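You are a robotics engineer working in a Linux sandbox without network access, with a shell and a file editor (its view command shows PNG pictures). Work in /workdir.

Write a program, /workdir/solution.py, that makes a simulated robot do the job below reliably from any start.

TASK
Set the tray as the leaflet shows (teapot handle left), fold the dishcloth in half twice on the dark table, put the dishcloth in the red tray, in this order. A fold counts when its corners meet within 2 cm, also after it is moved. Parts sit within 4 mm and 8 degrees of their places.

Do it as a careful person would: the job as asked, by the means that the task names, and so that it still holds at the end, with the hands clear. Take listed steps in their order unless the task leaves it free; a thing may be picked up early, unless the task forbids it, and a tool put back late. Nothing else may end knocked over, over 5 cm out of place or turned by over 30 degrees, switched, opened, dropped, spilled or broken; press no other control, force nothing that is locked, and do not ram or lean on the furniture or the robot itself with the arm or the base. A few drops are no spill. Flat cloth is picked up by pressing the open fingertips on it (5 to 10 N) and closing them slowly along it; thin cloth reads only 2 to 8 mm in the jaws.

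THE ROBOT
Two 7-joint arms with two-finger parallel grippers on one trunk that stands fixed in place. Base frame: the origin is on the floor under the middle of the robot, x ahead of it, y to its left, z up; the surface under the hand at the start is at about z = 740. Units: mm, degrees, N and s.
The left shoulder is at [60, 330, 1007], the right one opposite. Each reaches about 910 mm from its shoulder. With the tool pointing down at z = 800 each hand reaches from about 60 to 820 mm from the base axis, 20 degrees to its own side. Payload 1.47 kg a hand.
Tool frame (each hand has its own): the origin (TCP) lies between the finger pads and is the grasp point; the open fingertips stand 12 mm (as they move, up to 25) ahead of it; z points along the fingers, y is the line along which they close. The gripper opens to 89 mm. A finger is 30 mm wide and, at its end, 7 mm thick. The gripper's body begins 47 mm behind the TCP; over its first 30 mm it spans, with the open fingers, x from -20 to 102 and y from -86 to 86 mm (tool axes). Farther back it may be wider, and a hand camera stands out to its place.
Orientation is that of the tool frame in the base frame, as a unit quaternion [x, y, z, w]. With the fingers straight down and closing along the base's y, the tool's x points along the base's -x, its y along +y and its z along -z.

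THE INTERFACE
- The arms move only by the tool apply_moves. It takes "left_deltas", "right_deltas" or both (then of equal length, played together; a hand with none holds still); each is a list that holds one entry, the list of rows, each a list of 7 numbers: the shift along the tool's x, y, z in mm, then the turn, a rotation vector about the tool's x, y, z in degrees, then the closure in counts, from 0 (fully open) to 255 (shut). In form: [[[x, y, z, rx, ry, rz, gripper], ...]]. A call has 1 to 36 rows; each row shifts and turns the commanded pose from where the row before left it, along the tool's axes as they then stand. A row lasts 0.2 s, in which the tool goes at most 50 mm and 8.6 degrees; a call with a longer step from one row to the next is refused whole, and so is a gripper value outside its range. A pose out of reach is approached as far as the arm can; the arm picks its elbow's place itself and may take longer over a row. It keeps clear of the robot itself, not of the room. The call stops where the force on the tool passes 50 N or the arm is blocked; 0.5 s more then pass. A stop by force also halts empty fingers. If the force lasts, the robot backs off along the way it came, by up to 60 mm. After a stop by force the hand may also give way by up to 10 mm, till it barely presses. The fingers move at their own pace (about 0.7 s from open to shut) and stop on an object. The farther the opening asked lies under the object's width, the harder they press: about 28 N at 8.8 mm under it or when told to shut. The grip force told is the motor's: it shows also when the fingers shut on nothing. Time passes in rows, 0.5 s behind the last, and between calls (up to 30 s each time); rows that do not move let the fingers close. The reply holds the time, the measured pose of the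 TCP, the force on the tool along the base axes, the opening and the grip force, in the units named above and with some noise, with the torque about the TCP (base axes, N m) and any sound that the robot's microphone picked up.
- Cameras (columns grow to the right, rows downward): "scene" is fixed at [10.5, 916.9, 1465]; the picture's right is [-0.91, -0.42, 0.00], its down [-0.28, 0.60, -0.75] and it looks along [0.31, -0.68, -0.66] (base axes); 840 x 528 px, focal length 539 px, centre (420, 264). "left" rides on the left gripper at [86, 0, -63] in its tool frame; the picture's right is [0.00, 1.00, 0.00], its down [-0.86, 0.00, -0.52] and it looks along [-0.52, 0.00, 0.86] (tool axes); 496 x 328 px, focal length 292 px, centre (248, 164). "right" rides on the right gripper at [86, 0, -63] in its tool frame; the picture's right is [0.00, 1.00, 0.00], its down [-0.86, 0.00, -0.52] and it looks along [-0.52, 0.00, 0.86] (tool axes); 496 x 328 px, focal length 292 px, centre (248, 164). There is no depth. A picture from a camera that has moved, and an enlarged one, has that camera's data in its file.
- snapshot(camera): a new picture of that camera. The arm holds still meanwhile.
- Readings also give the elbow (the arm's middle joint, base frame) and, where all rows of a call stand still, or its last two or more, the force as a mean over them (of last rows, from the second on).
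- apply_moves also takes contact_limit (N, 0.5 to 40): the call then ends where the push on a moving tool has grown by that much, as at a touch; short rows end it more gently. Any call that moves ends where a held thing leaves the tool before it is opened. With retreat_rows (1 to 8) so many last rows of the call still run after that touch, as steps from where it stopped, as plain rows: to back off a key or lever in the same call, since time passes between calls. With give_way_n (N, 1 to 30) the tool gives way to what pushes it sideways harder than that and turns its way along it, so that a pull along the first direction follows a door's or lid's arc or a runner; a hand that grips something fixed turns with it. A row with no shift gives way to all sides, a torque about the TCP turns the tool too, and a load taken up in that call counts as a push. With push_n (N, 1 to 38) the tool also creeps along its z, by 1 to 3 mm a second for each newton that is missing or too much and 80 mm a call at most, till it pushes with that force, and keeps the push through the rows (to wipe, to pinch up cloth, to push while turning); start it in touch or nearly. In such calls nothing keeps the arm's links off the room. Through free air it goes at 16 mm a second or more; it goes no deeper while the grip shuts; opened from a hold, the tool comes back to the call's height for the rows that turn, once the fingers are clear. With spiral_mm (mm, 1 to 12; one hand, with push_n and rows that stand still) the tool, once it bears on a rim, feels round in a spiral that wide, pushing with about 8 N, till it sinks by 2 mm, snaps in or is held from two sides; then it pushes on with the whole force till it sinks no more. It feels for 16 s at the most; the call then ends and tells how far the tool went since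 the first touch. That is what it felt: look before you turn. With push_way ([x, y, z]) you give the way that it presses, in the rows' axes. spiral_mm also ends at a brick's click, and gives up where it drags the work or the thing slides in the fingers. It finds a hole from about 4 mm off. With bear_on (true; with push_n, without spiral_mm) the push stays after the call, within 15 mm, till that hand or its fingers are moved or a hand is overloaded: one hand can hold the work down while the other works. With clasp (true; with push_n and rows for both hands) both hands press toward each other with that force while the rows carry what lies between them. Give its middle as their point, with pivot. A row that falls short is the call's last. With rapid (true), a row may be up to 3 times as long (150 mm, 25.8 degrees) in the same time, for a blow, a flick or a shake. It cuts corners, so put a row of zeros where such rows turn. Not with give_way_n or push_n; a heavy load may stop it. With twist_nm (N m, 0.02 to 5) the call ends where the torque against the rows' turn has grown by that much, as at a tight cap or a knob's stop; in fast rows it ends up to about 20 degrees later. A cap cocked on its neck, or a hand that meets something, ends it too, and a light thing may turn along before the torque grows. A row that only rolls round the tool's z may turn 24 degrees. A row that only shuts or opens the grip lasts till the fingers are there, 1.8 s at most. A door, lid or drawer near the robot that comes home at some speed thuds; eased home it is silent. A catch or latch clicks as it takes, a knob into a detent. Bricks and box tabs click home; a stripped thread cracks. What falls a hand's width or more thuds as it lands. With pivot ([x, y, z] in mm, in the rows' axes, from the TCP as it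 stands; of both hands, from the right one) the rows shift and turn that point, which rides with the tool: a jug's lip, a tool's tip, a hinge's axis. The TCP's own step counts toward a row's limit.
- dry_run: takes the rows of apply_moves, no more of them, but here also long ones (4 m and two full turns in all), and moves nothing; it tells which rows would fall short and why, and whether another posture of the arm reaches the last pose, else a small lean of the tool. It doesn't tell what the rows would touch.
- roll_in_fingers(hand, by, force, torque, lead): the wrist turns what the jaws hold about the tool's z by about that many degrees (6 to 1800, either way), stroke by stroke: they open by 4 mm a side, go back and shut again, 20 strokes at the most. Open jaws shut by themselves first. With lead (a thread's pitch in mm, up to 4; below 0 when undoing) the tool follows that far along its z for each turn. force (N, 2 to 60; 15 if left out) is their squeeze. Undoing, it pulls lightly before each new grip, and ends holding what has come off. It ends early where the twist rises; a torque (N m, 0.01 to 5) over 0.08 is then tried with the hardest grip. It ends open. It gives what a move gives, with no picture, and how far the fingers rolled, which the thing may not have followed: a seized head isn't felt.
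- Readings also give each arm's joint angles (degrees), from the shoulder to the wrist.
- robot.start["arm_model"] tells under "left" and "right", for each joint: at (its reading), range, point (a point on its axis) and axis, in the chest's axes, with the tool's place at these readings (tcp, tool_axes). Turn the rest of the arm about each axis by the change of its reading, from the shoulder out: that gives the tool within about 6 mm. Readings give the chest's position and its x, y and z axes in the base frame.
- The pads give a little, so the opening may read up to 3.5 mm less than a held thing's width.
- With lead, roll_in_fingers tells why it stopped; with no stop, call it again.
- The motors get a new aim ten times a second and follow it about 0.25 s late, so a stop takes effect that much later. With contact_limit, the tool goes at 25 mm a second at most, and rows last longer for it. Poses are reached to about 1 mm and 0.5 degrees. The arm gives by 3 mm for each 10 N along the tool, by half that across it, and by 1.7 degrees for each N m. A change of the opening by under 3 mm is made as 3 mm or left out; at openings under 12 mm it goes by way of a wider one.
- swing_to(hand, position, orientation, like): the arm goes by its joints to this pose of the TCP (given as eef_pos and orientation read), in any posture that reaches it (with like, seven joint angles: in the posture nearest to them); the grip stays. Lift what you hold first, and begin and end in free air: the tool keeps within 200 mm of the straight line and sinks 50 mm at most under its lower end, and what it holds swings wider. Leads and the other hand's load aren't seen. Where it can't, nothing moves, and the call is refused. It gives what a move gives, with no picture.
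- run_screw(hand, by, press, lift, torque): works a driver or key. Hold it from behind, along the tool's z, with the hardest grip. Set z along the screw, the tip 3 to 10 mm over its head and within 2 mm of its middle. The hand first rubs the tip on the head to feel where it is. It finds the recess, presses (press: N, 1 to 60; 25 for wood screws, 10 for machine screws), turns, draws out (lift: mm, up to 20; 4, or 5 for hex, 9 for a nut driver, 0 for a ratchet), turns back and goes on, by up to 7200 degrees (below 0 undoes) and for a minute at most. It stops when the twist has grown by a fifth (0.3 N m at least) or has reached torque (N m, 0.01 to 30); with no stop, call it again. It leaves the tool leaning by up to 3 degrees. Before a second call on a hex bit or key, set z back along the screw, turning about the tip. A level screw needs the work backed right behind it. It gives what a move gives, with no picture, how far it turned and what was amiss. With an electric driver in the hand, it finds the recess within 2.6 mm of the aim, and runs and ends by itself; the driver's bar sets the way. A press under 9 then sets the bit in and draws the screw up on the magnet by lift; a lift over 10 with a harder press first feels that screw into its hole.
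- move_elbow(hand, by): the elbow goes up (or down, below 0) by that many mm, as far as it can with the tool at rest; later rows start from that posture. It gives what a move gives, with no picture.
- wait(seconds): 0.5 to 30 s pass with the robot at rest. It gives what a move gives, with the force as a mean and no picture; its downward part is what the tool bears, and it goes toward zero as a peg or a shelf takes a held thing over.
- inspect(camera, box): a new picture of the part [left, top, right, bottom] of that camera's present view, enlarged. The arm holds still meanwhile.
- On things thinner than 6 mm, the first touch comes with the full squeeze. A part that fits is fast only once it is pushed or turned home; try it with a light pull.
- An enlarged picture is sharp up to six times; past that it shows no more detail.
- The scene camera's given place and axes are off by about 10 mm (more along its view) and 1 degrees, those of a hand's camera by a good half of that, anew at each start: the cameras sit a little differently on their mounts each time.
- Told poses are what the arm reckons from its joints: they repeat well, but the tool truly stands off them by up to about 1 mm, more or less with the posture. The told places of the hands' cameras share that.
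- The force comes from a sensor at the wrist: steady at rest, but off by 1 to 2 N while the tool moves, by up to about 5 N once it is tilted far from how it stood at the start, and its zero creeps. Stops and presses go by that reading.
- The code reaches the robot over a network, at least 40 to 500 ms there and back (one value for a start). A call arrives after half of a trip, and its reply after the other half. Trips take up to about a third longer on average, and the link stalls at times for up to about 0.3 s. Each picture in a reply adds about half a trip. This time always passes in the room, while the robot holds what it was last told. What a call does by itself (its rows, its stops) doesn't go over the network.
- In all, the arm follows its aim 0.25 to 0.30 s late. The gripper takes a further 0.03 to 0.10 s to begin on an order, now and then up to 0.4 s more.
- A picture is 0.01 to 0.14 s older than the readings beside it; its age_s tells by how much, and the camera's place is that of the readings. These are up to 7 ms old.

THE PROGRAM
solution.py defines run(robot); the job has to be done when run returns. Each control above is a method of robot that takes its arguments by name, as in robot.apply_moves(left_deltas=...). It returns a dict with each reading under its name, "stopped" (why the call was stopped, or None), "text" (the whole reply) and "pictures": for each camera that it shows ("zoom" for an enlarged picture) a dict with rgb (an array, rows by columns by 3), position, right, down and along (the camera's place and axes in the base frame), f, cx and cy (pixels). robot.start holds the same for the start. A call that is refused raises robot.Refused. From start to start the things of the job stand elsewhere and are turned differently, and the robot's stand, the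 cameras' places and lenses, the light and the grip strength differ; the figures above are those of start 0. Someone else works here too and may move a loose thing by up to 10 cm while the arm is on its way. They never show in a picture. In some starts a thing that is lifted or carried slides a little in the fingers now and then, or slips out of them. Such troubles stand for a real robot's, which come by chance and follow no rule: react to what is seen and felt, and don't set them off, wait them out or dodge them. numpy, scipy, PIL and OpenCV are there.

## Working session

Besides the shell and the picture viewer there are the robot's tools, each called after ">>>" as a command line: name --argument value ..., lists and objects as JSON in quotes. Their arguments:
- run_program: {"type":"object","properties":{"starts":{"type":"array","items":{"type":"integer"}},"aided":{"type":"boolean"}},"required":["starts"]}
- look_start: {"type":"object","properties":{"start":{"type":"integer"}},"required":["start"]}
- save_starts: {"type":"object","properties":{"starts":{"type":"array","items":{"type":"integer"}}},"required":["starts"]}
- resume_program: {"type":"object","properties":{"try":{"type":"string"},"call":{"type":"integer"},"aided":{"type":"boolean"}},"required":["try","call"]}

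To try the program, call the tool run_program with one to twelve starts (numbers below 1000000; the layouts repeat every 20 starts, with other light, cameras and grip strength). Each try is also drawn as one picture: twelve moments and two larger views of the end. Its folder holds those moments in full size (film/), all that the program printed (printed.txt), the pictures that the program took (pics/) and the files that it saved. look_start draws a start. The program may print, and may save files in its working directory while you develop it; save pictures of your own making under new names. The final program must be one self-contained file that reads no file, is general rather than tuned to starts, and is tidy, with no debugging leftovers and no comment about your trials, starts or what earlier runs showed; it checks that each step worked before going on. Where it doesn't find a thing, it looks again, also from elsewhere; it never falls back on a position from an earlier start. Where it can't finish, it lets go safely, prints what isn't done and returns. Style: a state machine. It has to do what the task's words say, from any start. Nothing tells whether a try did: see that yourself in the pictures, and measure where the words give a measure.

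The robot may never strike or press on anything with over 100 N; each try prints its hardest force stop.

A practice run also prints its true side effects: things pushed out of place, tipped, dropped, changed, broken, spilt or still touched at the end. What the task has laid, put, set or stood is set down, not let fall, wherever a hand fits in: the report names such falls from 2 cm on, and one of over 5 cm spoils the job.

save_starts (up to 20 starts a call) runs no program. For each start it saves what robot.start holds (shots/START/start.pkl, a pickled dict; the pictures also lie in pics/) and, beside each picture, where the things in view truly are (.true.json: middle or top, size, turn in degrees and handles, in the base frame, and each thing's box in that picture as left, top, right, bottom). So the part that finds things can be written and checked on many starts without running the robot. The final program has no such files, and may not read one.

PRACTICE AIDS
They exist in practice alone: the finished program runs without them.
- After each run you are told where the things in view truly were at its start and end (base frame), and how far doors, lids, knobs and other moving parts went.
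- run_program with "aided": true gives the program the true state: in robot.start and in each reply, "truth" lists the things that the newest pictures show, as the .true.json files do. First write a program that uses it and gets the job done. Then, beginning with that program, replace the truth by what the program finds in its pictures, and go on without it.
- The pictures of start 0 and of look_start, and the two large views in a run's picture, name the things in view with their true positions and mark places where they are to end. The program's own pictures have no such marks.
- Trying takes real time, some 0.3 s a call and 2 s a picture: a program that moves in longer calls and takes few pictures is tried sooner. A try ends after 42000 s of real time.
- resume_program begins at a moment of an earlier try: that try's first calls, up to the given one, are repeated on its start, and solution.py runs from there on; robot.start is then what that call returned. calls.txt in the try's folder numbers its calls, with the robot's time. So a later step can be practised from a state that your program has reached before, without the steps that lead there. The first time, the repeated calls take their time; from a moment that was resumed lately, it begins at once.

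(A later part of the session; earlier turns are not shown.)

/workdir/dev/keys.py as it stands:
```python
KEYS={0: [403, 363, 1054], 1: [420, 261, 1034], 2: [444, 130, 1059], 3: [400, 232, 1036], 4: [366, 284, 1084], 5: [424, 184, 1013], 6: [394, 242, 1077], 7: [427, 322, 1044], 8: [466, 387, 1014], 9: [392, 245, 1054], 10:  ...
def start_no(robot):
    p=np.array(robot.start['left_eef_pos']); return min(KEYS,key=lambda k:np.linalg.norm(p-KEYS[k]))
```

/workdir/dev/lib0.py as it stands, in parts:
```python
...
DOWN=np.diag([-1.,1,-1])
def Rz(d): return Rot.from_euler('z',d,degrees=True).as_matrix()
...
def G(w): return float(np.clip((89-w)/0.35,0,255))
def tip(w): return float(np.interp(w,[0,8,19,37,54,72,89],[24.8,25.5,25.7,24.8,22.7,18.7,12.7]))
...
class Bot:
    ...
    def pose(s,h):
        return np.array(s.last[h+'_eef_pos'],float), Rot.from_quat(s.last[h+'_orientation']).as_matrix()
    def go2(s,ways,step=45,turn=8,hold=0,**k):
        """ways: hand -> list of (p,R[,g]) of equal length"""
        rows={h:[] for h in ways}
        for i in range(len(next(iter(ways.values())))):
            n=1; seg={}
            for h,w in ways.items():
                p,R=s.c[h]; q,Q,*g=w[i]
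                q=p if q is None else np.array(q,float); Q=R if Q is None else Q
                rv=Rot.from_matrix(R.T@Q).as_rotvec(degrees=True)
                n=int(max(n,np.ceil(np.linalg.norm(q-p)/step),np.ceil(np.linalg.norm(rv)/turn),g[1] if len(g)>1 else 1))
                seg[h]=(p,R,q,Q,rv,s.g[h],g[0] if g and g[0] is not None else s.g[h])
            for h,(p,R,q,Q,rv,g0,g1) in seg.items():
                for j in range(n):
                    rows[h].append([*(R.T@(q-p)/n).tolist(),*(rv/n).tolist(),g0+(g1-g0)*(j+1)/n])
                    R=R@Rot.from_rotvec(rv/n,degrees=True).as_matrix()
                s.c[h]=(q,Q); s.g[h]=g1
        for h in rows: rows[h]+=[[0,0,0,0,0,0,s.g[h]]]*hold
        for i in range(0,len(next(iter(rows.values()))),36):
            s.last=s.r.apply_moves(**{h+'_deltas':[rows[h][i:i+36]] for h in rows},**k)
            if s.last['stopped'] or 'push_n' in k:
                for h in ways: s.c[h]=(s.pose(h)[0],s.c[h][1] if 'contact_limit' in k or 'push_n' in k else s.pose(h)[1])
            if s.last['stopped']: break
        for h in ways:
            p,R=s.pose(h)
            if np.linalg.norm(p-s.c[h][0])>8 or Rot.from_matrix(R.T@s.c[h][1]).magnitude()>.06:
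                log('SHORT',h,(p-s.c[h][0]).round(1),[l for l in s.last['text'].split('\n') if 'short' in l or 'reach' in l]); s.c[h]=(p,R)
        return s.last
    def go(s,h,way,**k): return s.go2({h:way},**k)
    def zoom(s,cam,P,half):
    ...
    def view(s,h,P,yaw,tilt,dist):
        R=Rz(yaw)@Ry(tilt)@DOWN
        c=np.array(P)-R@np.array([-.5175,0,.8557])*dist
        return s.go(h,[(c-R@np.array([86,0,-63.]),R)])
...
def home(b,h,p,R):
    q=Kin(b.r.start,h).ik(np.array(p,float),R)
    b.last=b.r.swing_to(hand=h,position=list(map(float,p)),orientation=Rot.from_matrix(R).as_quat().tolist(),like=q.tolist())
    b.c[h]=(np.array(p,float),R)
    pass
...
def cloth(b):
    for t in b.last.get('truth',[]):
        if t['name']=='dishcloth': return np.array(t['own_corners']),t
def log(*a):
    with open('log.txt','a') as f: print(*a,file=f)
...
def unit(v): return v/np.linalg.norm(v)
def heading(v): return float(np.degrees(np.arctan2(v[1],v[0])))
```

>>> run_program --starts '[8,10,11,12]' --aided true

```text
start 8: the program ran to its end; ended at 513 s after 174 calls; force stops 4, the hardest at 74 N; side effects: none; picture: runs/012_start8/film.png
truly, at the start (base frame, mm): clay teapot middle [324.0, 327.0, 772.0], turned -3.0 degrees; tea strainer middle [302.0, 192.0, 758.0], turned 75.0 degrees; teapot lid middle [299.0, 106.0, 756.0], turned 96.0 degrees; green tea caddy middle [401.0, 210.0, 775.0], turned 91.0 degrees; caddy lid middle [417.0, 93.0, 750.0], turned -84.0 degrees; tasting cup middle [323.0, 465.0, 765.0], turned 72.0 degrees; tasting cup middle [492.0, 542.0, 765.0], turned -27.0 degrees; tasting cup middle [629.0, 555.0, 765.0], turned 134.0 degrees; tasting cup middle [429.0, 456.0, 765.0], turned -8.0 degrees; dishcloth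 middle [425.0, -88.0, 741.0], its own corners [[251.0, 57.0, 741.0], [248.0, -217.0, 741.0], [591.0, -227.0, 741.0], [594.0, 47.0, 742.0]], 100% lying open; dark table top [580.0, 50.0, 740.0], turned -90.0 degrees; towel basket top [450.0, -350.0, 745.0], turned -90.0 degrees; bamboo tea tray middle [535.0, 275.0, 748.0], turned -90.0 degrees; tea tray leaflet middle [762.0, 263.0, 873.0], turned -84.0 degrees; red tray middle [450.0, -350.0, 755.0], turned -90.0 degrees
truly, at the end (base frame, mm): clay teapot middle [324.0, 327.0, 772.0], turned -3.0 degrees; green tea caddy middle [401.0, 210.0, 775.0], turned 91.0 degrees; caddy lid middle [417.0, 93.0, 750.0], turned -84.0 degrees; tasting cup middle [323.0, 465.0, 765.0], turned 72.0 degrees; tasting cup middle [492.0, 542.0, 765.0], turned -27.0 degrees; tasting cup middle [629.0, 555.0, 765.0], turned 134.0 degrees; tasting cup middle [429.0, 456.0, 765.0], turned -8.0 degrees; dishcloth middle [416.0, -86.0, 741.0], its own corners [[245.0, 58.0, 741.0], [241.0, -214.0, 741.0], [581.0, -220.0, 741.0], [579.0, 43.0, 742.0]], 100% lying open; dark table top [580.0, 50.0, 740.0], turned -90.0 degrees; towel basket top [450.0, -350.0, 745.0], turned -90.0 degrees; red tray middle [450.0, -350.0, 755.0], turned -90.0 degrees; bamboo tea tray middle [535.0, 275.0, 748.0], turned -90.0 degrees

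start 10: the program ran to its end; ended at 645 s after 174 calls; force stops 9, the hardest at 82 N; side effects: none; picture: runs/012_start10/film.png
truly, at the start (base frame, mm): clay teapot middle [274.0, 381.0, 772.0], turned -10.0 degrees; tea strainer middle [231.0, 251.0, 758.0], turned 99.0 degrees; teapot lid middle [244.0, 170.0, 756.0], turned 87.0 degrees; green tea caddy middle [549.0, 506.0, 775.0], turned -78.0 degrees; caddy lid middle [341.0, 224.0, 750.0], turned 95.0 degrees; tasting cup middle [314.0, 514.0, 765.0], turned -79.0 degrees; tasting cup middle [650.0, 605.0, 765.0], turned -61.0 degrees; tasting cup middle [459.0, 543.0, 765.0], turned 46.0 degrees; tasting cup middle [344.0, 623.0, 765.0], turned 60.0 degrees; dishcloth middle [428.0, -33.0, 741.0], its own corners [[243.0, 98.0, 741.0], [261.0, -175.0, 741.0], [604.0, -158.0, 741.0], [586.0, 115.0, 742.0]], 100% lying open; dark table top [530.0, 100.0, 740.0], turned -90.0 degrees; towel basket top [400.0, -300.0, 745.0], turned -90.0 degrees; bamboo tea tray middle [485.0, 325.0, 748.0], turned -90.0 degrees; tea tray leaflet middle [721.0, 326.0, 873.0], turned -96.0 degrees; red tray middle [400.0, -300.0, 755.0], turned -90.0 degrees
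truly, at the end (base frame, mm): clay teapot middle [274.0, 381.0, 772.0], turned -10.0 degrees; tea strainer middle [231.0, 251.0, 758.0], turned 99.0 degrees; teapot lid middle [244.0, 170.0, 756.0], turned 87.0 degrees; green tea caddy middle [549.0, 506.0, 775.0], turned -78.0 degrees; caddy lid middle [341.0, 224.0, 750.0], turned 95.0 degrees; tasting cup middle [314.0, 514.0, 765.0], turned -79.0 degrees; tasting cup middle [650.0, 605.0, 765.0], turned -61.0 degrees; tasting cup middle [459.0, 543.0, 765.0], turned 46.0 degrees; tasting cup middle [344.0, 623.0, 765.0], turned 60.0 degrees; dishcloth middle [425.0, -36.0, 741.0], its own corners [[244.0, 98.0, 741.0], [258.0, -175.0, 741.0], [598.0, -161.0, 741.0], [583.0, 104.0, 742.0]], 100% lying open; dark table top [530.0, 100.0, 740.0], turned -90.0 degrees; towel basket top [400.0, -300.0, 745.0], turned -90.0 degrees; red tray middle [400.0, -300.0, 755.0], turned -90.0 degrees; bamboo tea tray middle [485.0, 325.0, 748.0], turned -90.0 degrees

start 11: the program ran to its end; ended at 405 s after 174 calls; force stops 4, the hardest at 83 N; side effects: none; picture: runs/012_start11/film.png
truly, at the start (base frame, mm): clay teapot middle [415.0, 356.0, 772.0], turned -3.0 degrees; tea strainer middle [331.0, 190.0, 758.0], turned 95.0 degrees; teapot lid middle [345.0, 109.0, 756.0], turned 84.0 degrees; green tea caddy middle [442.0, 223.0, 775.0], turned 100.0 degrees; caddy lid middle [576.0, 94.0, 750.0], turned 160.0 degrees; tasting cup middle [613.0, 477.0, 765.0], turned -10.0 degrees; tasting cup middle [518.0, 539.0, 765.0], turned 152.0 degrees; tasting cup middle [681.0, 586.0, 765.0], turned -40.0 degrees; tasting cup middle [411.0, 516.0, 765.0], turned 85.0 degrees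; dishcloth middle [469.0, -90.0, 741.0], its own corners [[296.0, 56.0, 741.0], [292.0, -218.0, 741.0], [634.0, -228.0, 741.0], [638.0, 45.0, 742.0]], 100% lying open; dark table top [630.0, 50.0, 740.0], turned -90.0 degrees; towel basket top [500.0, -350.0, 745.0], turned -90.0 degrees; bamboo tea tray middle [585.0, 275.0, 748.0], turned -90.0 degrees
truly, at the end (base frame, mm): clay teapot middle [415.0, 356.0, 772.0], turned -3.0 degrees; tea strainer middle [331.0, 190.0, 758.0], turned 95.0 degrees; teapot lid middle [345.0, 109.0, 756.0], turned 84.0 degrees; green tea caddy middle [442.0, 223.0, 775.0], turned 100.0 degrees; caddy lid middle [576.0, 94.0, 750.0], turned 160.0 degrees; tasting cup middle [613.0, 477.0, 765.0], turned -10.0 degrees; tasting cup middle [518.0, 539.0, 765.0], turned 152.0 degrees; tasting cup middle [681.0, 586.0, 765.0], turned -40.0 degrees; tasting cup middle [411.0, 516.0, 765.0], turned 85.0 degrees; dishcloth middle [522.0, -87.0, 744.0], its own corners [[382.0, 50.0, 741.0], [440.0, -217.0, 741.0], [634.0, -223.0, 741.0], [624.0, 46.0, 742.0]], 67% lying open; dark table top [630.0, 50.0, 740.0], turned -90.0 degrees; towel basket top [500.0, -350.0, 745.0], turned -90.0 degrees; red tray middle [500.0, -350.0, 755.0], turned -90.0 degrees; bamboo tea tray middle [585.0, 275.0, 748.0], turned -90.0 degrees

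start 12: the program ran to its end; ended at 361 s after 174 calls; force stops 6, the hardest at 163 N; side effects: none; picture: runs/012_start12/film.png
truly, at the start (base frame, mm): clay teapot middle [309.0, 373.0, 772.0], turned -1.0 degrees; tea strainer middle [246.0, 188.0, 758.0], turned 69.0 degrees; teapot lid middle [267.0, 101.0, 756.0], turned 89.0 degrees; green tea caddy middle [342.0, 191.0, 775.0], turned 100.0 degrees; caddy lid middle [350.0, 109.0, 750.0], turned 85.0 degrees; tasting cup middle [265.0, 505.0, 765.0], turned 41.0 degrees; tasting cup middle [435.0, 468.0, 765.0], turned 103.0 degrees; tasting cup middle [454.0, 573.0, 765.0], turned -117.0 degrees; tasting cup middle [639.0, 484.0, 765.0], turned 52.0 degrees; dishcloth middle [370.0, -80.0, 741.0], its own corners [[199.0, 68.0, 741.0], [191.0, -205.0, 741.0], [533.0, -221.0, 741.0], [541.0, 53.0, 742.0]], 100% lying open; dark table top [530.0, 50.0, 740.0], turned -90.0 degrees; towel basket top [400.0, -350.0, 745.0], turned -90.0 degrees; bamboo tea tray middle [485.0, 275.0, 748.0], turned -90.0 degrees; tea tray leaflet middle [752.0, 202.0, 873.0], turned -87.0 degrees
truly, at the end (base frame, mm): clay teapot middle [309.0, 373.0, 772.0], turned -1.0 degrees; tea strainer middle [246.0, 188.0, 758.0], turned 69.0 degrees; teapot lid middle [267.0, 101.0, 756.0], turned 89.0 degrees; green tea caddy middle [342.0, 191.0, 775.0], turned 100.0 degrees; caddy lid middle [350.0, 109.0, 750.0], turned 85.0 degrees; tasting cup middle [265.0, 505.0, 765.0], turned 41.0 degrees; tasting cup middle [435.0, 468.0, 765.0], turned 103.0 degrees; tasting cup middle [454.0, 573.0, 765.0], turned -117.0 degrees; tasting cup middle [639.0, 484.0, 765.0], turned 52.0 degrees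; dishcloth middle [368.0, -75.0, 741.0], its own corners [[192.0, 63.0, 741.0], [201.0, -201.0, 741.0], [529.0, -208.0, 741.0], [531.0, 59.0, 742.0]], 98% lying open; dark table top [530.0, 50.0, 740.0], turned -90.0 degrees; towel basket top [400.0, -350.0, 745.0], turned -90.0 degrees; red tray middle [400.0, -350.0, 755.0], turned -90.0 degrees; bamboo tea tray middle [485.0, 275.0, 748.0], turned -90.0 degrees
```

```bash
cd /workdir; cat runs/012_start*/log.txt | sort -k4,4 -k7,7 -s
```

```text
SHORT left [-3.   3.7 -8.6] []
SHORT right [-3.  -0.8 -7.6] []
SHORT right [-13.  -13.9 -11.2] []
SHORT left [-2.7  2.4 -9.2] []
SHORT left [-2.7  3.1 -8.1] []
SHORT left [-2.3  3.2 -8.2] []
SHORT left [-2.3  3.3 -7.5] []
SHORT left [-1.4  3.4 -9.8] []
SHORT right [-5.9 -0.8 -8.9] []
SHORT right [-3.7 -1.4 -7. ] []
SHORT right [-4.1 -1.5 -8.3] []
SHORT right [-3.7 -1.9 -8.3] []
SHORT right [ -3.7  -2.2 -10.6] []
SHORT left [ -3.8   3.2 -10.3] []
SHORT left [ -5.9   1.8 -11. ] []
SHORT right [ -8.4 -11.6  -7.4] []
SHORT right [ 7.5 12.3  8.7] []
0 r len342 W45 F5 r6 off-6 z741.0 bal-0.44 Fe5.4 shift 17 23 asym -11 w 2.4 2.4
0 l len342 W45 F5 r6 off-6 z741.3 bal-0.38 Fe4.3 shift 27 14 asym 9 w 5.9 1.9
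4 r len338 W45 F5 r6 off-6 z741.3 bal-0.52 Fe6.4 shift 18 24 asym -8 w 2.3 2.3
4 l len339 W45 F5 r6 off-6 z741.1 bal-1.02 Fe3.9 shift 14 15 asym -13 w 0.8 0.8
8 r len338 W45 F8 r3.2 off-6 z741.0 bal-1.20 Fe11.4 shift 17 21 asym -21 w 3.9 2.3
8 l len336 W45 F8 r3.2 off-6 z741.1 bal-0.43 Fe8.1 shift 27 7 asym 21 w 2.1 2.1
1 r len341 W45 F5 r3.2 off0 z741.2 bal0.10 Fe4.4 shift 22 18 asym -2 w 2.3 2.3
1 l len341 W45 F5 r3.2 off0 z740.7 bal-0.78 Fe4.2 shift 18 20 asym -11 w 2.3 2.3
6 r len340 W45 F5 r3.2 off0 z741.2 bal-1.14 Fe3.6 shift 22 17 asym -4 w 2.3 2.3
6 l len336 W45 F5 r3.2 off0 z741.2 bal0.08 Fe5.4 shift 18 21 asym -15 w 2.3 2.3
4 r len338 W45 F8 r6 off11 z741.7 bal-0.55 Fe6.7 shift 17 20 asym -20 w 4.8 2.2
4 l len337 W45 F8 r6 off11 z741.1 bal-0.57 Fe8.5 shift 24 15 asym 12 w 2.2 2.2
4 r len338 W45 F20 r3.2 off11 z740.8 bal-0.74 Fe14.7 shift 22 16 asym -21 w 6.8 2.3
4 l len336 W45 F20 r3.2 off11 z740.4 bal-0.50 Fe19.9 shift 26 13 asym 8 w 2.9 2.9
1 r len339 W45 F8 r6 off6 z741.1 bal0.25 Fe7.8 shift 18 15 asym -30 w 6.0 2.1
1 l len340 W45 F8 r6 off6 z740.6 bal-0.50 Fe9.4 shift 23 18 asym 3 w 2.3 2.3
8 r len237 W57 F14 r3.2 off-6 z740.8 bal-0.07 Fe13.7 shift 21 21 asym -2 w 5.9 2.4
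8 l len241 W57 F14 r3.2 off-6 z740.8 bal-0.29 Fe14.0 shift 16 16 asym -1 w 5.9 2.4
7 r len330 W57 F8 r3.2 off-6 z741.2 bal-1.46 Fe6.3 shift 27 16 asym 3 w 3.2 3.2
7 l len337 W57 F8 r3.2 off-6 z740.4 bal-0.84 Fe7.9 shift 20 24 asym -25 w 6.5 2.3
5 r len340 W57 F20 r3.2 off0 z741.1 bal-0.67 Fe20.6 shift 25 15 asym -7 w 3.0 3.0
5 l len336 W57 F20 r3.2 off0 z740.6 bal-0.51 Fe18.6 shift 26 18 asym -14 w 3.0 3.0
9 r len322 W57 F8 r6 off0 z740.7 bal-0.66 Fe8.2 shift 26 24 asym 1 w 5.2 3.6
9 l len337 W57 F8 r6 off0 z740.6 bal-0.67 Fe7.9 shift 24 19 asym -12 w 5.6 2.3
9 r len339 W57 F5 r3.2 off11 z741.5 bal-1.02 Fe4.6 shift 25 19 asym 4 w 12.9 12.9
9 l len338 W57 F5 r3.2 off11 z741.1 bal-0.60 Fe3.5 shift 22 22 asym -5 w 11.8 11.8
1 r len340 W69 F14 r6 off0 z739.7 bal-0.50 Fe15.4 shift 31 27 asym -13 w 11.1 10.5
1 l len336 W69 F14 r6 off0 z740.2 bal-0.49 Fe13.8 shift 39 32 asym 9 w 2.7 2.7
3 r len339 W69 F5 r6 off0 z740.8 bal-0.26 Fe5.6 shift 35 34 asym -2 w 2.4 2.4
3 l len338 W69 F5 r6 off0 z741.1 bal-0.15 Fe3.7 shift 31 29 asym 4 w 11.6 11.6
6 r len338 W69 F14 r6 off0 z739.7 bal-0.67 Fe13.8 shift 37 30 asym -3 w 5.1 5.1
6 l len336 W69 F14 r6 off0 z740.3 bal-0.58 Fe13.3 shift 33 24 asym 11 w 11.6 11.1
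2 r len341 W69 F8 r3.2 off0 z740.6 bal-0.52 Fe8.1 shift 26 31 asym -19 w 3.2 3.2
2 l len341 W69 F8 r3.2 off0 z740.2 bal-0.54 Fe7.0 shift 33 31 asym -7 w 7.6 2.9
6 r len335 W69 F5 r6 off0 z740.9 bal1.12 Fe3.9 shift 28 25 asym 29 w 2.3 2.3
6 l len332 W69 F5 r6 off0 z743.6 bal-0.10 Fe4.7 shift 31 35 asym -20 w 2.9 2.9
3 r len338 W69 F8 r3.2 off0 z740.4 bal-0.65 Fe7.6 shift 34 30 asym -8 w 4.4 4.4
3 l len339 W69 F8 r3.2 off0 z740.5 bal-0.65 Fe8.7 shift 35 38 asym -10 w 3.1 3.1
3 r len338 W69 F14 r3.2 off11 z740.8 bal-0.53 Fe15.3 shift 34 23 asym 3 w 6.3 3.0
3 l len339 W69 F14 r3.2 off11 z739.8 bal-0.15 Fe14.5 shift 38 25 asym -2 w 3.0 2.2
2 r len340 W69 F5 r3.2 off11 z740.5 bal0.01 Fe5.9 shift 30 8 asym 21 w 2.4 2.4
2 l len335 W69 F5 r3.2 off11 z740.7 bal-0.38 Fe6.3 shift 30 27 asym -7 w 11.9 11.9
9 r len339 W69 F14 r3.2 off6 z740.0 bal-0.69 Fe13.0 shift 32 24 asym -9 w 12.5 12.5
9 l len333 W69 F14 r3.2 off6 z739.8 bal-0.31 Fe14.1 shift 33 31 asym -11 w 5.2 3.1
5 r len339 W80 F5 r3.2 off-6 z741.1 bal0.01 Fe5.0 shift 33 36 asym -20 w 5.6 4.3
5 l len337 W80 F5 r3.2 off-6 z740.8 bal0.07 Fe5.1 shift 76 33 asym 33 w 3.2 3.2
0 r len343 W80 F20 r3.2 off0 z738.7 bal0.10 Fe19.4 shift 47 38 asym 10 w 77.3 3.3
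0 l len343 W80 F20 r3.2 off0 z738.8 bal0.08 Fe21.0 shift 46 39 asym 8 w 77.3 2.2
1 r len337 W80 F20 r6 off0 z739.1 bal-0.02 Fe19.2 shift 41 33 asym 3 w 74.0 2.2
1 l len339 W80 F20 r6 off0 z739.0 bal-0.01 Fe20.1 shift 42 42 asym -10 w 74.0 2.2
2 r len338 W80 F20 r3.2 off0 z738.8 bal0.11 Fe20.3 shift 42 37 asym -5 w 76.7 3.6
2 l len338 W80 F20 r3.2 off0 z738.6 bal0.17 Fe21.1 shift 41 38 asym -7 w 76.7 2.3
0 r len342 W80 F8 r6 off11 z741.1 bal-0.50 Fe7.3 shift 35 39 asym -17 w 2.3 2.3
0 l len342 W80 F8 r6 off11 z740.1 bal-0.62 Fe7.4 shift 40 30 asym -0 w 10.1 10.1
0 r len343 W80 F8 r3.2 off11 z740.9 bal-0.71 Fe6.7 shift 36 40 asym -20 w 2.3 2.3
0 l len343 W80 F8 r3.2 off11 z740.7 bal-0.63 Fe6.0 shift 42 28 asym -11 w 2.9 2.9
6 r len339 W80 F14 r6 off6 z740.4 bal-0.56 Fe14.3 shift 40 30 asym 3 w 5.9 2.2
6 l len338 W80 F14 r6 off6 z739.8 bal-0.22 Fe13.2 shift 42 33 asym 5 w 4.4 2.2
4 r len339 W80 F20 r6 off6 z739.0 bal-0.16 Fe19.6 shift 48 43 asym -9 w 73.7 10.5
4 l len338 W80 F20 r6 off6 z739.4 bal-0.04 Fe19.9 shift 44 35 asym 8 w 74.0 2.7
5 r len339 W89 F8 r3.2 off-6 z740.6 bal-0.28 Fe8.5 shift 41 34 asym 4 w 11.9 4.3
5 l len338 W89 F8 r3.2 off-6 z741.1 bal-0.68 Fe7.4 shift 39 42 asym -21 w 3.2 3.2
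9 r len240 W89 F20 r6 off-6 z739.5 bal-0.14 Fe18.6 shift 51 35 asym 14 w 75.9 3.2
9 l len242 W89 F20 r6 off-6 z740.0 bal-0.10 Fe20.0 shift 53 29 asym 18 w 75.6 3.5
7 r len340 W89 F20 r6 off-6 z738.7 bal-0.19 Fe20.3 shift 51 41 asym 7 w 73.6 2.3
7 l len336 W89 F20 r6 off-6 z738.7 bal-0.00 Fe19.6 shift 49 47 asym -10 w 74.9 3.1
2 r len338 W89 F14 r3.2 off0 z740.5 bal-0.26 Fe14.1 shift 50 45 asym -4 w 75.8 2.2
2 l len339 W89 F14 r3.2 off0 z739.8 bal-0.10 Fe13.8 shift 48 44 asym 8 w 75.8 11.1
3 r len339 W89 F14 r6 off0 z739.5 bal-0.21 Fe6.7 shift 44 42 asym -29 w 5.9 2.3
3 l len342 W89 F14 r6 off0 z738.9 bal-0.11 Fe13.5 shift 47 41 asym -14 w 4.9 2.3
5 r len340 W89 F5 r6 off0 z740.9 bal-0.49 Fe6.3 shift 39 34 asym -3 w 3.1 2.3
5 l len338 W89 F5 r6 off0 z740.9 bal-0.67 Fe3.8 shift 37 37 asym -10 w 2.3 2.3
7 r len339 W89 F20 r3.2 off11 z739.5 bal-0.03 Fe20.1 shift 51 40 asym 14 w 77.0 2.2
7 l len338 W89 F20 r3.2 off11 z739.1 bal0.03 Fe22.0 shift 47 44 asym 0 w 78.8 3.0
8 r len323 W89 F8 r6 off11 z740.5 bal-0.43 Fe7.1 shift 40 32 asym 12 w 3.6 3.2
8 l len339 W89 F8 r6 off11 z740.4 bal-0.58 Fe9.2 shift 49 43 asym -10 w 2.9 2.9
8 r len339 W89 F5 r6 off6 z741.6 bal-0.39 Fe1.9 shift 41 45 asym 3 w 3.0 3.0
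8 l len338 W89 F5 r6 off6 z741.1 bal-0.00 Fe4.2 shift 40 34 asym 6 w 3.0 2.2
7 r len338 W89 F5 r3.2 off6 z740.6 bal0.05 Fe5.1 shift 46 46 asym -1 w 2.7 2.7
7 l len338 W89 F5 r3.2 off6 z740.9 bal-0.25 Fe5.2 shift 41 33 asym 4 w 2.7 2.7
```

```bash
cd /workdir; head -c 1500 runs/012_start12/calls.txt; echo; grep -n -i "stop" runs/012_start*/calls.txt | cut -c1-260 | head -30; cat runs/012_start12/printed.txt | head; cat runs/012_start12/log.txt
```

```text
1 4.9 s swing_to
2 9.2 s swing_to
3 10.3 s wait
4 13.0 s apply_moves
5 14.3 s apply_moves
6 23.9 s apply_moves
7 25.1 s wait
8 25.2 s snapshot
9 26.8 s apply_moves
10 27.9 s wait
11 29.4 s apply_moves
12 31.5 s apply_moves
13 32.6 s wait
14 33.7 s apply_moves
15 36.1 s apply_moves
16 38.9 s apply_moves
17 40.0 s wait
18 41.1 s apply_moves
19 42.5 s apply_moves
20 43.6 s apply_moves
21 44.7 s wait
22 46.4 s apply_moves
23 47.7 s apply_moves
24 57.8 s apply_moves
25 58.9 s wait
26 59.0 s snapshot
27 60.6 s apply_moves
28 61.7 s wait
29 63.2 s apply_moves
30 65.2 s apply_moves
31 66.4 s wait
32 67.5 s apply_moves
33 69.3 s apply_moves
34 71.8 s apply_moves
35 72.9 s wait
36 74.0 s apply_moves
37 75.3 s apply_moves
38 76.5 s apply_moves
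39 77.6 s wait
40 79.3 s apply_moves
41 80.5 s apply_moves
42 90.2 s apply_moves
43 91.3 s wait
44 92.8 s apply_moves
45 94.0 s wait
46 95.4 s apply_moves
47 97.5 s apply_moves
48 98.6 s wait
49 99.7 s apply_moves
50 101.3 s apply_moves
51 103.8 s apply_moves
52 105.0 s wait
53 106.0 s apply_moves
54 107.5 s apply_moves
55 108.7 s apply_moves
56 109.8 s wait
57 111.5 s apply_moves
58 112.8 s apply_moves
59 140.8 s apply_moves
60 142.0 s wait
61 144.0 s apply_moves
62 145.1 s wait
63 146.6 s apply_moves
64 148.7 s apply_moves
65 149.8 s wait
66 150.9 s apply_moves
67 152.9 s apply_moves
68 155.5 s apply_moves
69 156.6 s wait
70 157.7 s apply_moves
71 159.3 s apply_moves
72 160.4 s apply_moves
73 161.6 s wait
74 163.4 s apply_moves
75 164.7 s apply_
0 r len342 W80 F8 r6 off11 z741.1 bal-0.50 Fe7.3 shift 35 39 asym -17 w 2.3 2.3
0 l len342 W80 F8 r6 off11 z740.1 bal-0.62 Fe7.4 shift 40 30 asym -0 w 10.1 10.1
1 r len341 W45 F5 r3.2 off0 z741.2 bal0.10 Fe4.4 shift 22 18 asym -2 w 2.3 2.3
1 l len341 W45 F5 r3.2 off0 z740.7 bal-0.78 Fe4.2 shift 18 20 asym -11 w 2.3 2.3
2 r len341 W69 F8 r3.2 off0 z740.6 bal-0.52 Fe8.1 shift 26 31 asym -19 w 3.2 3.2
2 l len341 W69 F8 r3.2 off0 z740.2 bal-0.54 Fe7.0 shift 33 31 asym -7 w 7.6 2.9
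SHORT left [-3.   3.7 -8.6] []
SHORT right [-3.7 -1.4 -7. ] []
3 r len339 W89 F14 r6 off0 z739.5 bal-0.21 Fe6.7 shift 44 42 asym -29 w 5.9 2.3
3 l len342 W89 F14 r6 off0 z738.9 bal-0.11 Fe13.5 shift 47 41 asym -14 w 4.9 2.3
SHORT left [-1.4  3.4 -9.8] []
SHORT right [-4.1 -1.5 -8.3] []
4 r len338 W45 F20 r3.2 off11 z740.8 bal-0.74 Fe14.7 shift 22 16 asym -21 w 6.8 2.3
4 l len336 W45 F20 r3.2 off11 z740.4 bal-0.50 Fe19.9 shift 26 13 asym 8 w 2.9 2.9
5 r len339 W80 F5 r3.2 off-6 z741.1 bal0.01 Fe5.0 shift 33 36 asym -20 w 5.6 4.3
5 l len337 W80 F5 r3.2 off-6 z740.8 bal0.07 Fe5.1 shift 76 33 asym 33 w 3.2 3.2
SHORT right [ 7.5 12.3  8.7] []
6 r len335 W69 F5 r6 off0 z740.9 bal1.12 Fe3.9 shift 28 25 asym 29 w 2.3 2.3
6 l len332 W69 F5 r6 off0 z743.6 bal-0.10 Fe4.7 shift 31 35 asym -20 w 2.9 2.9
7 r len330 W57 F8 r3.2 off-6 z741.2 bal-1.46 Fe6.3 shift 27 16 asym 3 w 3.2 3.2
7 l len337 W57 F8 r3.2 off-6 z740.4 bal-0.84 Fe7.9 shift 20 24 asym -25 w 6.5 2.3
SHORT right [-13.  -13.9 -11.2] []
8 r len323 W89 F8 r6 off11 z740.5 bal-0.43 Fe7.1 shift 40 32 asym 12 w 3.6 3.2
8 l len339 W89 F8 r6 off11 z740.4 bal-0.58 Fe9.2 shift 49 43 asym -10 w 2.9 2.9
SHORT right [ -8.4 -11.6  -7.4] []
9 r len322 W57 F8 r6 off0 z740.7 bal-0.66 Fe8.2 shift 26 24 asym 1 w 5.2 3.6
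9 l len337 W57 F8 r6 off0 z740.6 bal-0.67 Fe7.9 shift 24 19 asym -12 w 5.6 2.3
```

View /workdir/runs/012_start12/film.png

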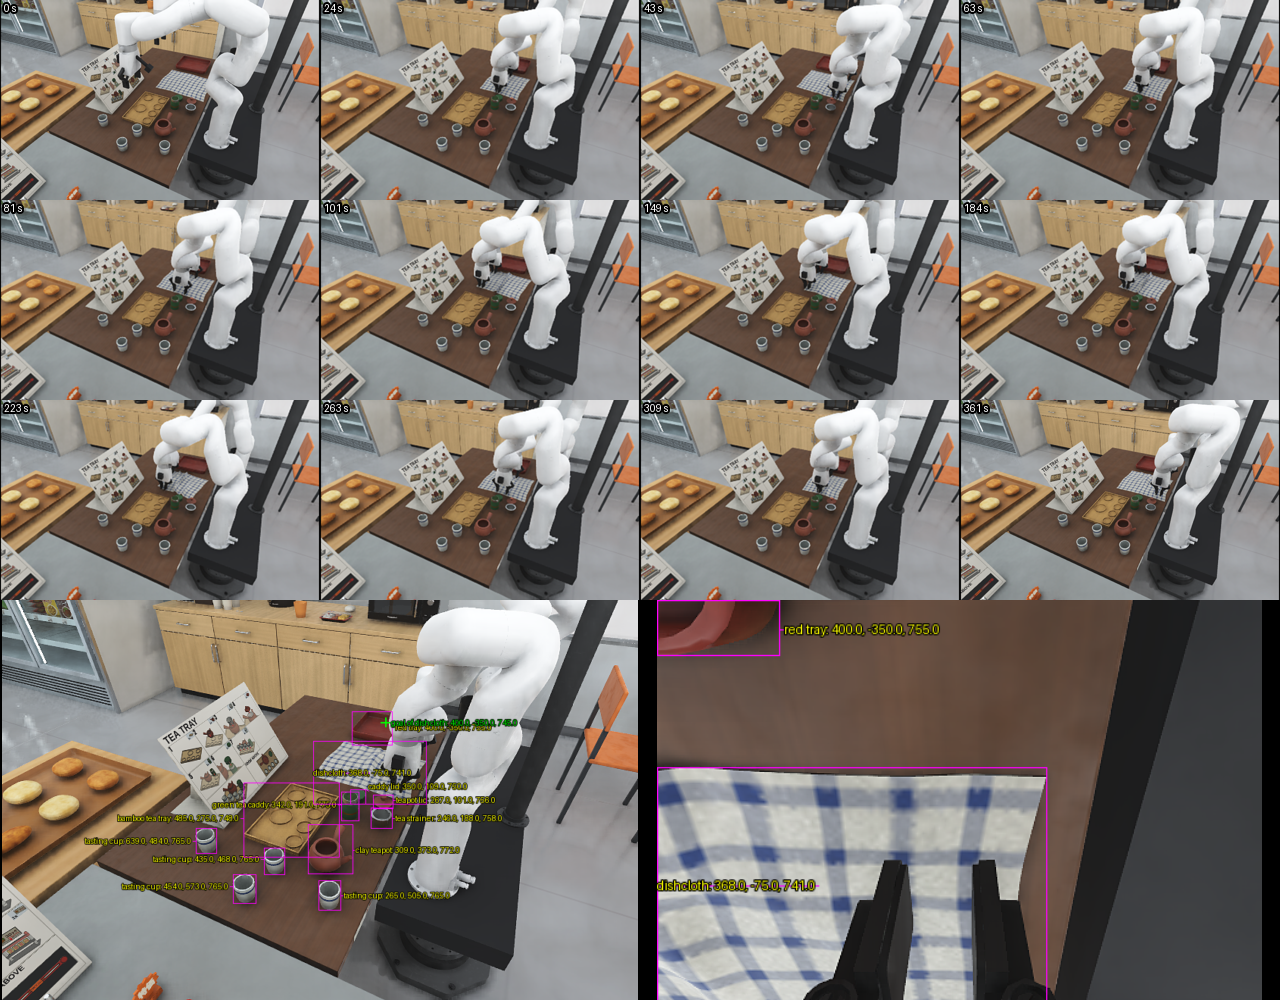

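```bash
cd /workdir; python3 - <<'E'
s=open('dev/lib0.py').read()
s=s.replace("            if s.last['stopped']: break\n","            if s.last['stopped']:\n                if 'contact_limit' not in k: log('STOP',s.last['time_s'],s.last['stopped'][:150],[(h,s.last[h+'_eef_pos'],s.last[h+'_joint angles']) for h in ways])\n                break\n")
open('dev/lib0.py','w').write(s)
E
cat > dev/e8.py <<'E'
def run(robot):
    b=Bot(robot)
    def J(h,tag):
        r=b.last; log(tag,np.round(r[h+'_eef_pos']).astype(int).tolist(),np.round(r[h+'_joint angles']).astype(int).tolist(),np.round(r[h+'_elbow']).astype(int).tolist(),'err',np.round(b.pose(h)[0]-b.c[h][0],1).tolist(),'t',r['time_s'])
    home(b,'left',[300,500,1050],Rz(180)@DOWN)
    h='right'
    for yaw in (90,180,270):
        home(b,h,[420,-250,950],Rz(yaw)@DOWN); J(h,f'home{yaw}')
        for p in ([420,-250,850],[500,-250,850],[400,-250,850],[300,-250,850],[270,-180,850],[270,-180,950],[400,-180,950],[520,-180,950],[400,-180,850],[300,-180,850]):
            b.go(h,[(p,None)],step=25); J(h,f' y{yaw}')
    home(b,h,[300,-500,1050],Rz(180)@DOWN)
    h='left'
    for yaw in (90,0):
        home(b,h,[420,0,950],Rz(yaw)@DOWN); J(h,f'home{yaw}')
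        for p in ([420,0,850],[300,0,850],[300,100,850],[300,100,950],[300,-150,950],[330,-250,850],[330,-50,850]):
            b.go(h,[(p,None)],step=25); J(h,f' y{yaw}')
E
cat dev/lib0.py dev/keys.py dev/e8.py > solution.py
```

```text
(no output)
```

>>> run_program --starts '[12]' --aided true

```text
start 12: the program ran to its end; ended at 98 s after 51 calls; force stops 0; side effects: none; picture: runs/013_start12/film.png
truly, at the start (base frame, mm): clay teapot middle [309.0, 373.0, 772.0], turned -1.0 degrees; tea strainer middle [246.0, 188.0, 758.0], turned 69.0 degrees; teapot lid middle [267.0, 101.0, 756.0], turned 89.0 degrees; green tea caddy middle [342.0, 191.0, 775.0], turned 100.0 degrees; caddy lid middle [350.0, 109.0, 750.0], turned 85.0 degrees; tasting cup middle [265.0, 505.0, 765.0], turned 41.0 degrees; tasting cup middle [435.0, 468.0, 765.0], turned 103.0 degrees; tasting cup middle [454.0, 573.0, 765.0], turned -117.0 degrees; tasting cup middle [639.0, 484.0, 765.0], turned 52.0 degrees; dishcloth middle [370.0, -80.0, 741.0], its own corners [[199.0, 68.0, 741.0], [191.0, -205.0, 741.0], [533.0, -221.0, 741.0], [541.0, 53.0, 742.0]], 100% lying open; dark table top [530.0, 50.0, 740.0], turned -90.0 degrees; towel basket top [400.0, -350.0, 745.0], turned -90.0 degrees; bamboo tea tray middle [485.0, 275.0, 748.0], turned -90.0 degrees; tea tray leaflet middle [752.0, 202.0, 873.0], turned -87.0 degrees
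truly, at the end (base frame, mm): clay teapot middle [309.0, 373.0, 772.0], turned -1.0 degrees; tea strainer middle [246.0, 188.0, 758.0], turned 69.0 degrees; teapot lid middle [267.0, 101.0, 756.0], turned 89.0 degrees; green tea caddy middle [342.0, 191.0, 775.0], turned 100.0 degrees; caddy lid middle [350.0, 109.0, 750.0], turned 85.0 degrees; tasting cup middle [265.0, 505.0, 765.0], turned 41.0 degrees; tasting cup middle [435.0, 468.0, 765.0], turned 103.0 degrees; tasting cup middle [454.0, 573.0, 765.0], turned -117.0 degrees; tasting cup middle [639.0, 484.0, 765.0], turned 52.0 degrees; dishcloth middle [370.0, -80.0, 741.0], its own corners [[199.0, 68.0, 741.0], [191.0, -205.0, 741.0], [533.0, -221.0, 741.0], [541.0, 53.0, 742.0]], 100% lying open; dark table top [530.0, 50.0, 740.0], turned -90.0 degrees; red tray middle [400.0, -350.0, 755.0], turned -90.0 degrees; bamboo tea tray middle [485.0, 275.0, 748.0], turned -90.0 degrees
```

```bash
cd /workdir; cat runs/013_start12/log.txt
```

```text
home90 [420, -250, 950] [11, -18, 2, 138, 0, 60, 102] [19, -336, 1302] err [0.2, -0.2, -0.3] t 10.3
 y90 [420, -250, 850] [10, -8, 2, 147, 0, 41, 102] [69, -326, 1304] err [-0.2, -0.1, -0.3] t 11.8
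 y90 [501, -251, 849] [9, 6, 2, 131, 0, 43, 100] [141, -316, 1293] err [0.6, -0.6, -0.8] t 13.2
 y90 [400, -250, 850] [10, -12, 3, 151, 1, 41, 103] [49, -329, 1304] err [-0.3, 0.0, 0.1] t 14.7
 y90 [300, -250, 850] [15, -35, 4, 169, 3, 46, 106] [-62, -359, 1277] err [-0.2, 0.2, 0.0] t 16.1
 y90 [270, -180, 850] [24, -34, 14, 167, 10, 46, 118] [-56, -367, 1279] err [0.1, 0.2, 0.1] t 17.6
 y90 [270, -180, 950] [23, -44, 11, 156, 8, 68, 118] [-98, -387, 1253] err [0.0, 0.1, 0.3] t 19.1
 y90 [401, -181, 950] [16, -18, 7, 138, 2, 60, 112] [20, -334, 1302] err [0.7, -0.6, 0.1] t 20.9
 y90 [520, -180, 950] [13, 4, 6, 115, 0, 61, 108] [129, -309, 1296] err [0.5, 0.0, 0.1] t 22.6
 y90 [400, -180, 850] [15, -8, 9, 147, 2, 41, 113] [69, -319, 1304] err [0.0, 0.2, 0.0] t 24.7
 y90 [300, -180, 849] [23, -27, 10, 163, 7, 44, 117] [-23, -355, 1292] err [-0.1, -0.2, -0.7] t 26.3
home180 [420, -250, 950] [12, -18, 0, 139, 0, 60, 12] [18, -339, 1302] err [0.0, 0.0, 0.0] t 29.2
 y180 [420, -250, 851] [12, -8, 0, 147, 0, 41, 12] [68, -328, 1305] err [0.1, -0.5, 0.6] t 30.7
 y180 [500, -250, 850] [11, 6, -1, 131, 0, 43, 10] [139, -315, 1293] err [0.5, -0.4, -0.1] t 32.1
 y180 [400, -250, 850] [12, -12, 1, 151, 0, 41, 13] [49, -332, 1304] err [-0.1, 0.2, 0.3] t 33.6
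 y180 [300, -250, 850] [16, -35, 4, 169, 3, 46, 17] [-62, -360, 1277] err [-0.2, 0.4, 0.0] t 35.0
 y180 [270, -180, 850] [24, -34, 13, 168, 10, 46, 28] [-56, -370, 1278] err [-0.4, 0.2, 0.1] t 36.6
 y180 [270, -180, 950] [24, -44, 10, 156, 8, 68, 28] [-98, -389, 1252] err [0.0, 0.0, -0.3] t 38.1
 y180 [401, -180, 950] [17, -18, 6, 138, 2, 60, 22] [21, -336, 1302] err [0.7, 0.0, -0.2] t 40.1
 y180 [520, -181, 949] [14, 4, 4, 116, 0, 61, 18] [128, -309, 1296] err [0.1, -0.7, -0.7] t 42.0
 y180 [400, -180, 850] [17, -8, 7, 147, 2, 41, 23] [69, -320, 1304] err [-0.1, 0.0, -0.5] t 44.0
 y180 [300, -180, 850] [22, -27, 11, 163, 7, 43, 27] [-25, -354, 1291] err [0.3, 0.0, -0.5] t 45.5
home270 [420, -250, 950] [13, -18, -1, 138, 0, 60, -78] [19, -340, 1302] err [0.5, 0.0, -0.2] t 48.4
 y270 [420, -250, 849] [13, -8, -1, 147, 0, 41, -78] [70, -329, 1305] err [0.0, -0.2, -0.7] t 49.8
 y270 [500, -250, 850] [12, 6, -2, 131, 1, 43, -80] [139, -315, 1294] err [0.2, 0.0, 0.1] t 51.3
 y270 [400, -250, 849] [13, -12, 0, 151, 0, 41, -77] [51, -332, 1305] err [-0.4, 0.2, -0.7] t 52.8
 y270 [300, -250, 850] [16, -35, 2, 168, 2, 46, -73] [-60, -363, 1278] err [0.1, -0.2, 0.0] t 54.2
 y270 [269, -180, 850] [26, -34, 12, 168, 9, 46, -61] [-53, -373, 1279] err [-0.6, -0.3, -0.1] t 55.7
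 y270 [270, -180, 950] [25, -44, 9, 156, 7, 68, -61] [-95, -394, 1253] err [-0.3, 0.0, 0.4] t 57.1
 y270 [401, -180, 949] [20, -18, 4, 138, 1, 60, -67] [23, -340, 1302] err [0.6, -0.4, -0.7] t 59.0
 y270 [520, -181, 950] [17, 4, 1, 115, 0, 61, -72] [129, -308, 1296] err [0.5, -0.9, -0.1] t 60.8
 y270 [400, -180, 850] [20, -8, 4, 147, 1, 41, -67] [71, -322, 1304] err [0.1, 0.2, -0.5] t 62.9
 y270 [300, -180, 850] [25, -27, 8, 163, 5, 44, -62] [-21, -359, 1292] err [-0.1, -0.1, -0.1] t 64.4
home90 [420, 0, 950] [33, 5, 10, 114, -1, 61, -47] [119, 281, 1295] err [0.0, -0.4, -0.3] t 68.9
 y90 [420, 0, 850] [33, 13, 10, 122, -3, 46, -46] [152, 260, 1281] err [0.1, -0.0, -0.3] t 70.3
 y90 [300, 0, 850] [38, -1, 16, 140, 1, 42, -36] [86, 291, 1301] err [-0.4, 0.2, -0.1] t 72.0
 y90 [300, 101, 850] [34, -16, 10, 154, 4, 41, -50] [31, 339, 1303] err [-0.4, 0.7, -0.3] t 73.5
 y90 [299, 100, 950] [34, -26, 8, 145, 4, 62, -50] [-13, 371, 1293] err [-0.6, 0.1, 0.5] t 74.9
 y90 [300, -150, 950] [43, 15, 23, 102, -6, 64, -22] [135, 232, 1278] err [0.0, -0.5, -0.4] t 77.6
 y90 [330, -250, 850] [51, 42, 20, 79, -14, 62, -17] [192, 139, 1193] err [-0.1, -0.5, 0.4] t 79.5
 y90 [330, -50, 849] [33, 9, 22, 127, -5, 44, -32] [130, 261, 1288] err [-0.5, 0.0, -0.7] t 81.9
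home0 [419, 0, 950] [36, 4, 7, 115, -1, 61, -137] [116, 281, 1295] err [-0.7, 0.1, 0.0] t 84.8
 y0 [420, 0, 850] [41, 12, 1, 122, 0, 45, -137] [145, 254, 1282] err [0.5, 0.2, 0.2] t 86.3
 y0 [300, 0, 850] [47, -1, 8, 140, 0, 42, -126] [86, 292, 1301] err [-0.1, 0.0, 0.0] t 88.1
 y0 [299, 100, 850] [42, -16, 2, 155, 1, 41, -137] [37, 348, 1303] err [-1.2, 0.4, -0.3] t 89.5
 y0 [300, 100, 950] [42, -26, 1, 145, 1, 61, -137] [-2, 384, 1293] err [-0.2, 0.2, 0.0] t 91.0
 y0 [299, -151, 950] [51, 14, 14, 103, -4, 64, -114] [126, 229, 1279] err [-0.6, -0.6, -0.5] t 93.7
 y0 [330, -250, 849] [57, 40, 11, 80, -8, 61, -110] [176, 133, 1197] err [-0.3, 0.3, -0.6] t 95.7
 y0 [330, -50, 850] [42, 9, 13, 128, -3, 44, -123] [123, 258, 1289] err [-0.5, 0.1, 0.0] t 98.0
```

```bash
cd /workdir; cat > dev/cl.py <<'E'
def at(p,z): return np.r_[p[:2],z]
def now(b):
    b.last=b.r.wait(seconds=.5); c=cloth(b); return c[0] if c else None
def widths(b,P): return [b.last[h+'_gripper_width'] for h in P]
def joints(b,P): return [np.round(b.last[h+'_joint angles']).astype(int).tolist() for h in P]
def pinch(b,P,R,W,F=7,thick=1,rate=6,lift=35):
    b.go2({h:[(at(P[h],850),R[h],G(W)),(at(P[h],800),R[h])] for h in P},hold=2)
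    b.go2({h:[(at(P[h],743+thick+tip(W)),R[h])] for h in P},step=8,hold=1)
    r=b.go2({h:[(None,None,None,3)] for h in P},push_n=F,bear_on=True)
    ws=np.linspace(W,14,int((W-14)/rate)+1)[1:]
    r2=b.go2({h:[(b.c[h][0]+Z*(tip(w)-tip(W)),None,G(w),1) for w in ws]+[(None,None,255,1),(None,None,255,2)] for h in P},push_n=F)
    w0=widths(b,P)
    b.go2({h:[(at(P[h],765+lift),R[h])] for h in P},step=15,hold=1)
    for h in P: b.c[h]=(b.pose(h)[0],b.c[h][1])
    log(' pinch W',W,'z',[round(float(r[h+'_eef_pos'][2]-tip(W)),1) for h in P],'w',w0,widths(b,P),joints(b,P))
    return min(widths(b,P))>.8
def lay(b,P,E,R,d,L,zend=10,floor=740,over=1.15):
    """from hanging to lying: the tips end at E, moving along d"""
    S=L*over+25; z0=floor+25
    b.go2({h:[(at(P[h],765+L+15),None),(at(E[h]-d*S,765+L+15+(floor>740)*25),R[h])] for h in P},step=25,hold=4)
    b.zoom('scene',at(np.mean(list(E.values()),0)-d*S,830),190)
    b.go2({h:[(at(E[h]-d*S,z0+L+15),R[h]),(at(E[h]-d*(S-40),z0+L-15),R[h]),(at(E[h],z0+zend),R[h])] for h in P},step=18,hold=1)
    b.r.snapshot(camera='right'); log(' laid',joints(b,P))
def release(b,P,d,push=25):
    b.go2({h:[(None,None,G(25),1),(None,None,None,2),(b.c[h][0]+d*push+Z*12,None),(b.c[h][0]+d*(push+5)+Z*80,None)] for h in P},step=15)
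E
cat > dev/e9.py <<'E'
def run(robot):
    b=Bot(robot); sn=start_no(robot); W=46
    mode={5:'T1',13:'T2',10:'T1',9:'T4',15:'T2',7:'T1w'}.get(sn,'T1')
    C,t=cloth(b); T={t['name']:t for t in robot.start['truth']}
    tray=np.array(T['bamboo tea tray']['centre']); red=tray+[-85,-625,0]
    home(b,'right',[420,C[:,1].min()-50,1000],Rz(120)@DOWN)
    home(b,'left',[420,C[:,1].max()+150,1000],Rz(150)@DOWN)
    ix=C[:,0].argsort(); n=ix[:2][C[ix[:2],1].argsort()]; f=ix[2:][C[ix[2:],1].argsort()]; o=np.r_[n,f]
    X=np.array([1.,0,0]); Y=np.array([0,1.,0])
    def state(tag):
        c=now(b)[o]; log(tag,c.mean(0).astype(int).tolist(),'e1',(c[:2]-c[2:]).astype(int)[:,:2].tolist(),'e2',(c[[0,2]]-c[[1,3]]).astype(int)[:,:2].tolist(),'open',cloth(b)[1]['lies_open'],'top',cloth(b)[1]['top_z']); return c
    log('START',sn,mode)
    NR,NL,FR,FL=state('flat')
    ex=unit((FL-NL+FR-NR)*[1,1,0]); ey=np.cross(Z,ex); a=heading(ex)
    P={'left':(NL+FL)/2-ey*22,'right':(NR+FR)/2+ey*22}; R={h:Rz(90+a)@DOWN for h in P}
    pinch(b,P,R,W); robot.snapshot(camera='left'); robot.snapshot(camera='right')
    c=state('lifted'); log(' asym',[round(float((c[i]+c[i+2]-2*b.pose(h)[0])@ex)) for h,i in (('left',1),('right',0))])
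    xf=max(320,max(NR[0],NL[0])+15); yc=(tray[1]-135+red[1]+100)/2; half=np.linalg.norm(P['left']-P['right'])/2
    lay(b,P,{'left':np.array([xf,yc+half,0]),'right':np.array([xf,yc-half,0])},{h:Rz(90)@DOWN for h in P},-X,171.5-W/2)
    release(b,P,-X)
    NR,NL,FR,FL=c=state('fold1')
    ey=unit((NL+FL-NR-FR)*[1,1,0]); ex=np.cross(ey,Z); a=heading(ex); M=c.mean(0)-ex*85
    b.go('left',[([350,yc+280,950],Rz(30)@DOWN)])
    b.view('right',M,180,25,330); robot.snapshot(camera='right')
    P={'left':M-ex*63,'right':M+ex*65}; R={'right':Rz(180+a)@DOWN,'left':Rz(a)@DOWN}
    b.go('right',[(at(P['right'],870),R['right'])]); b.go('left',[(at(P['left']+Y*150,870),R['left'])])
    pinch(b,P,R,W,thick=4); robot.snapshot(camera='left'); robot.snapshot(camera='right')
    c=state('lifted'); log(' asym N,F',[round(float((c[i]+c[i+1]-2*b.pose('right')[0])@ey)) for i in (0,2)])
    lay(b,P,{'left':np.array([xf+10,yc-45,0]),'right':np.array([xf+138,yc-45,0])},{'left':DOWN,'right':Rz(180)@DOWN},-Y,137-W/2,zend=12)
    release(b,P,-Y)
    c=state('fold2'); M=c.mean(0)-X*85-Y*66
    b.go('left',[([350,yc+200,950],None),([300,400,1000],Rz(90)@DOWN)])
    b.view('right',M,180,25,280); robot.snapshot(camera='right')
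    W=60 if mode=='T1w' else 46
    P={'right':M-Y*66+Y*(W/2+10 if mode!='T2' else W/2-4)-X*(60 if mode=='T4' else 0)}; R={'right':Rz(180)@DOWN}
    pinch(b,P,R,W,thick=7); robot.snapshot(camera='right'); state('lifted')
    lay(b,P,{'right':red-Y*50-X*(60 if mode=='T4' else 0)},R,-Y,137-W-5,zend=14,floor=745)
    release(b,P,-Y,15); state('tray')
    b.view('right',at(red,745),180,25,280); robot.snapshot(camera='right')
E
cat dev/lib0.py dev/keys.py dev/cl.py dev/e9.py > solution.py
```

```text
(no output)
```

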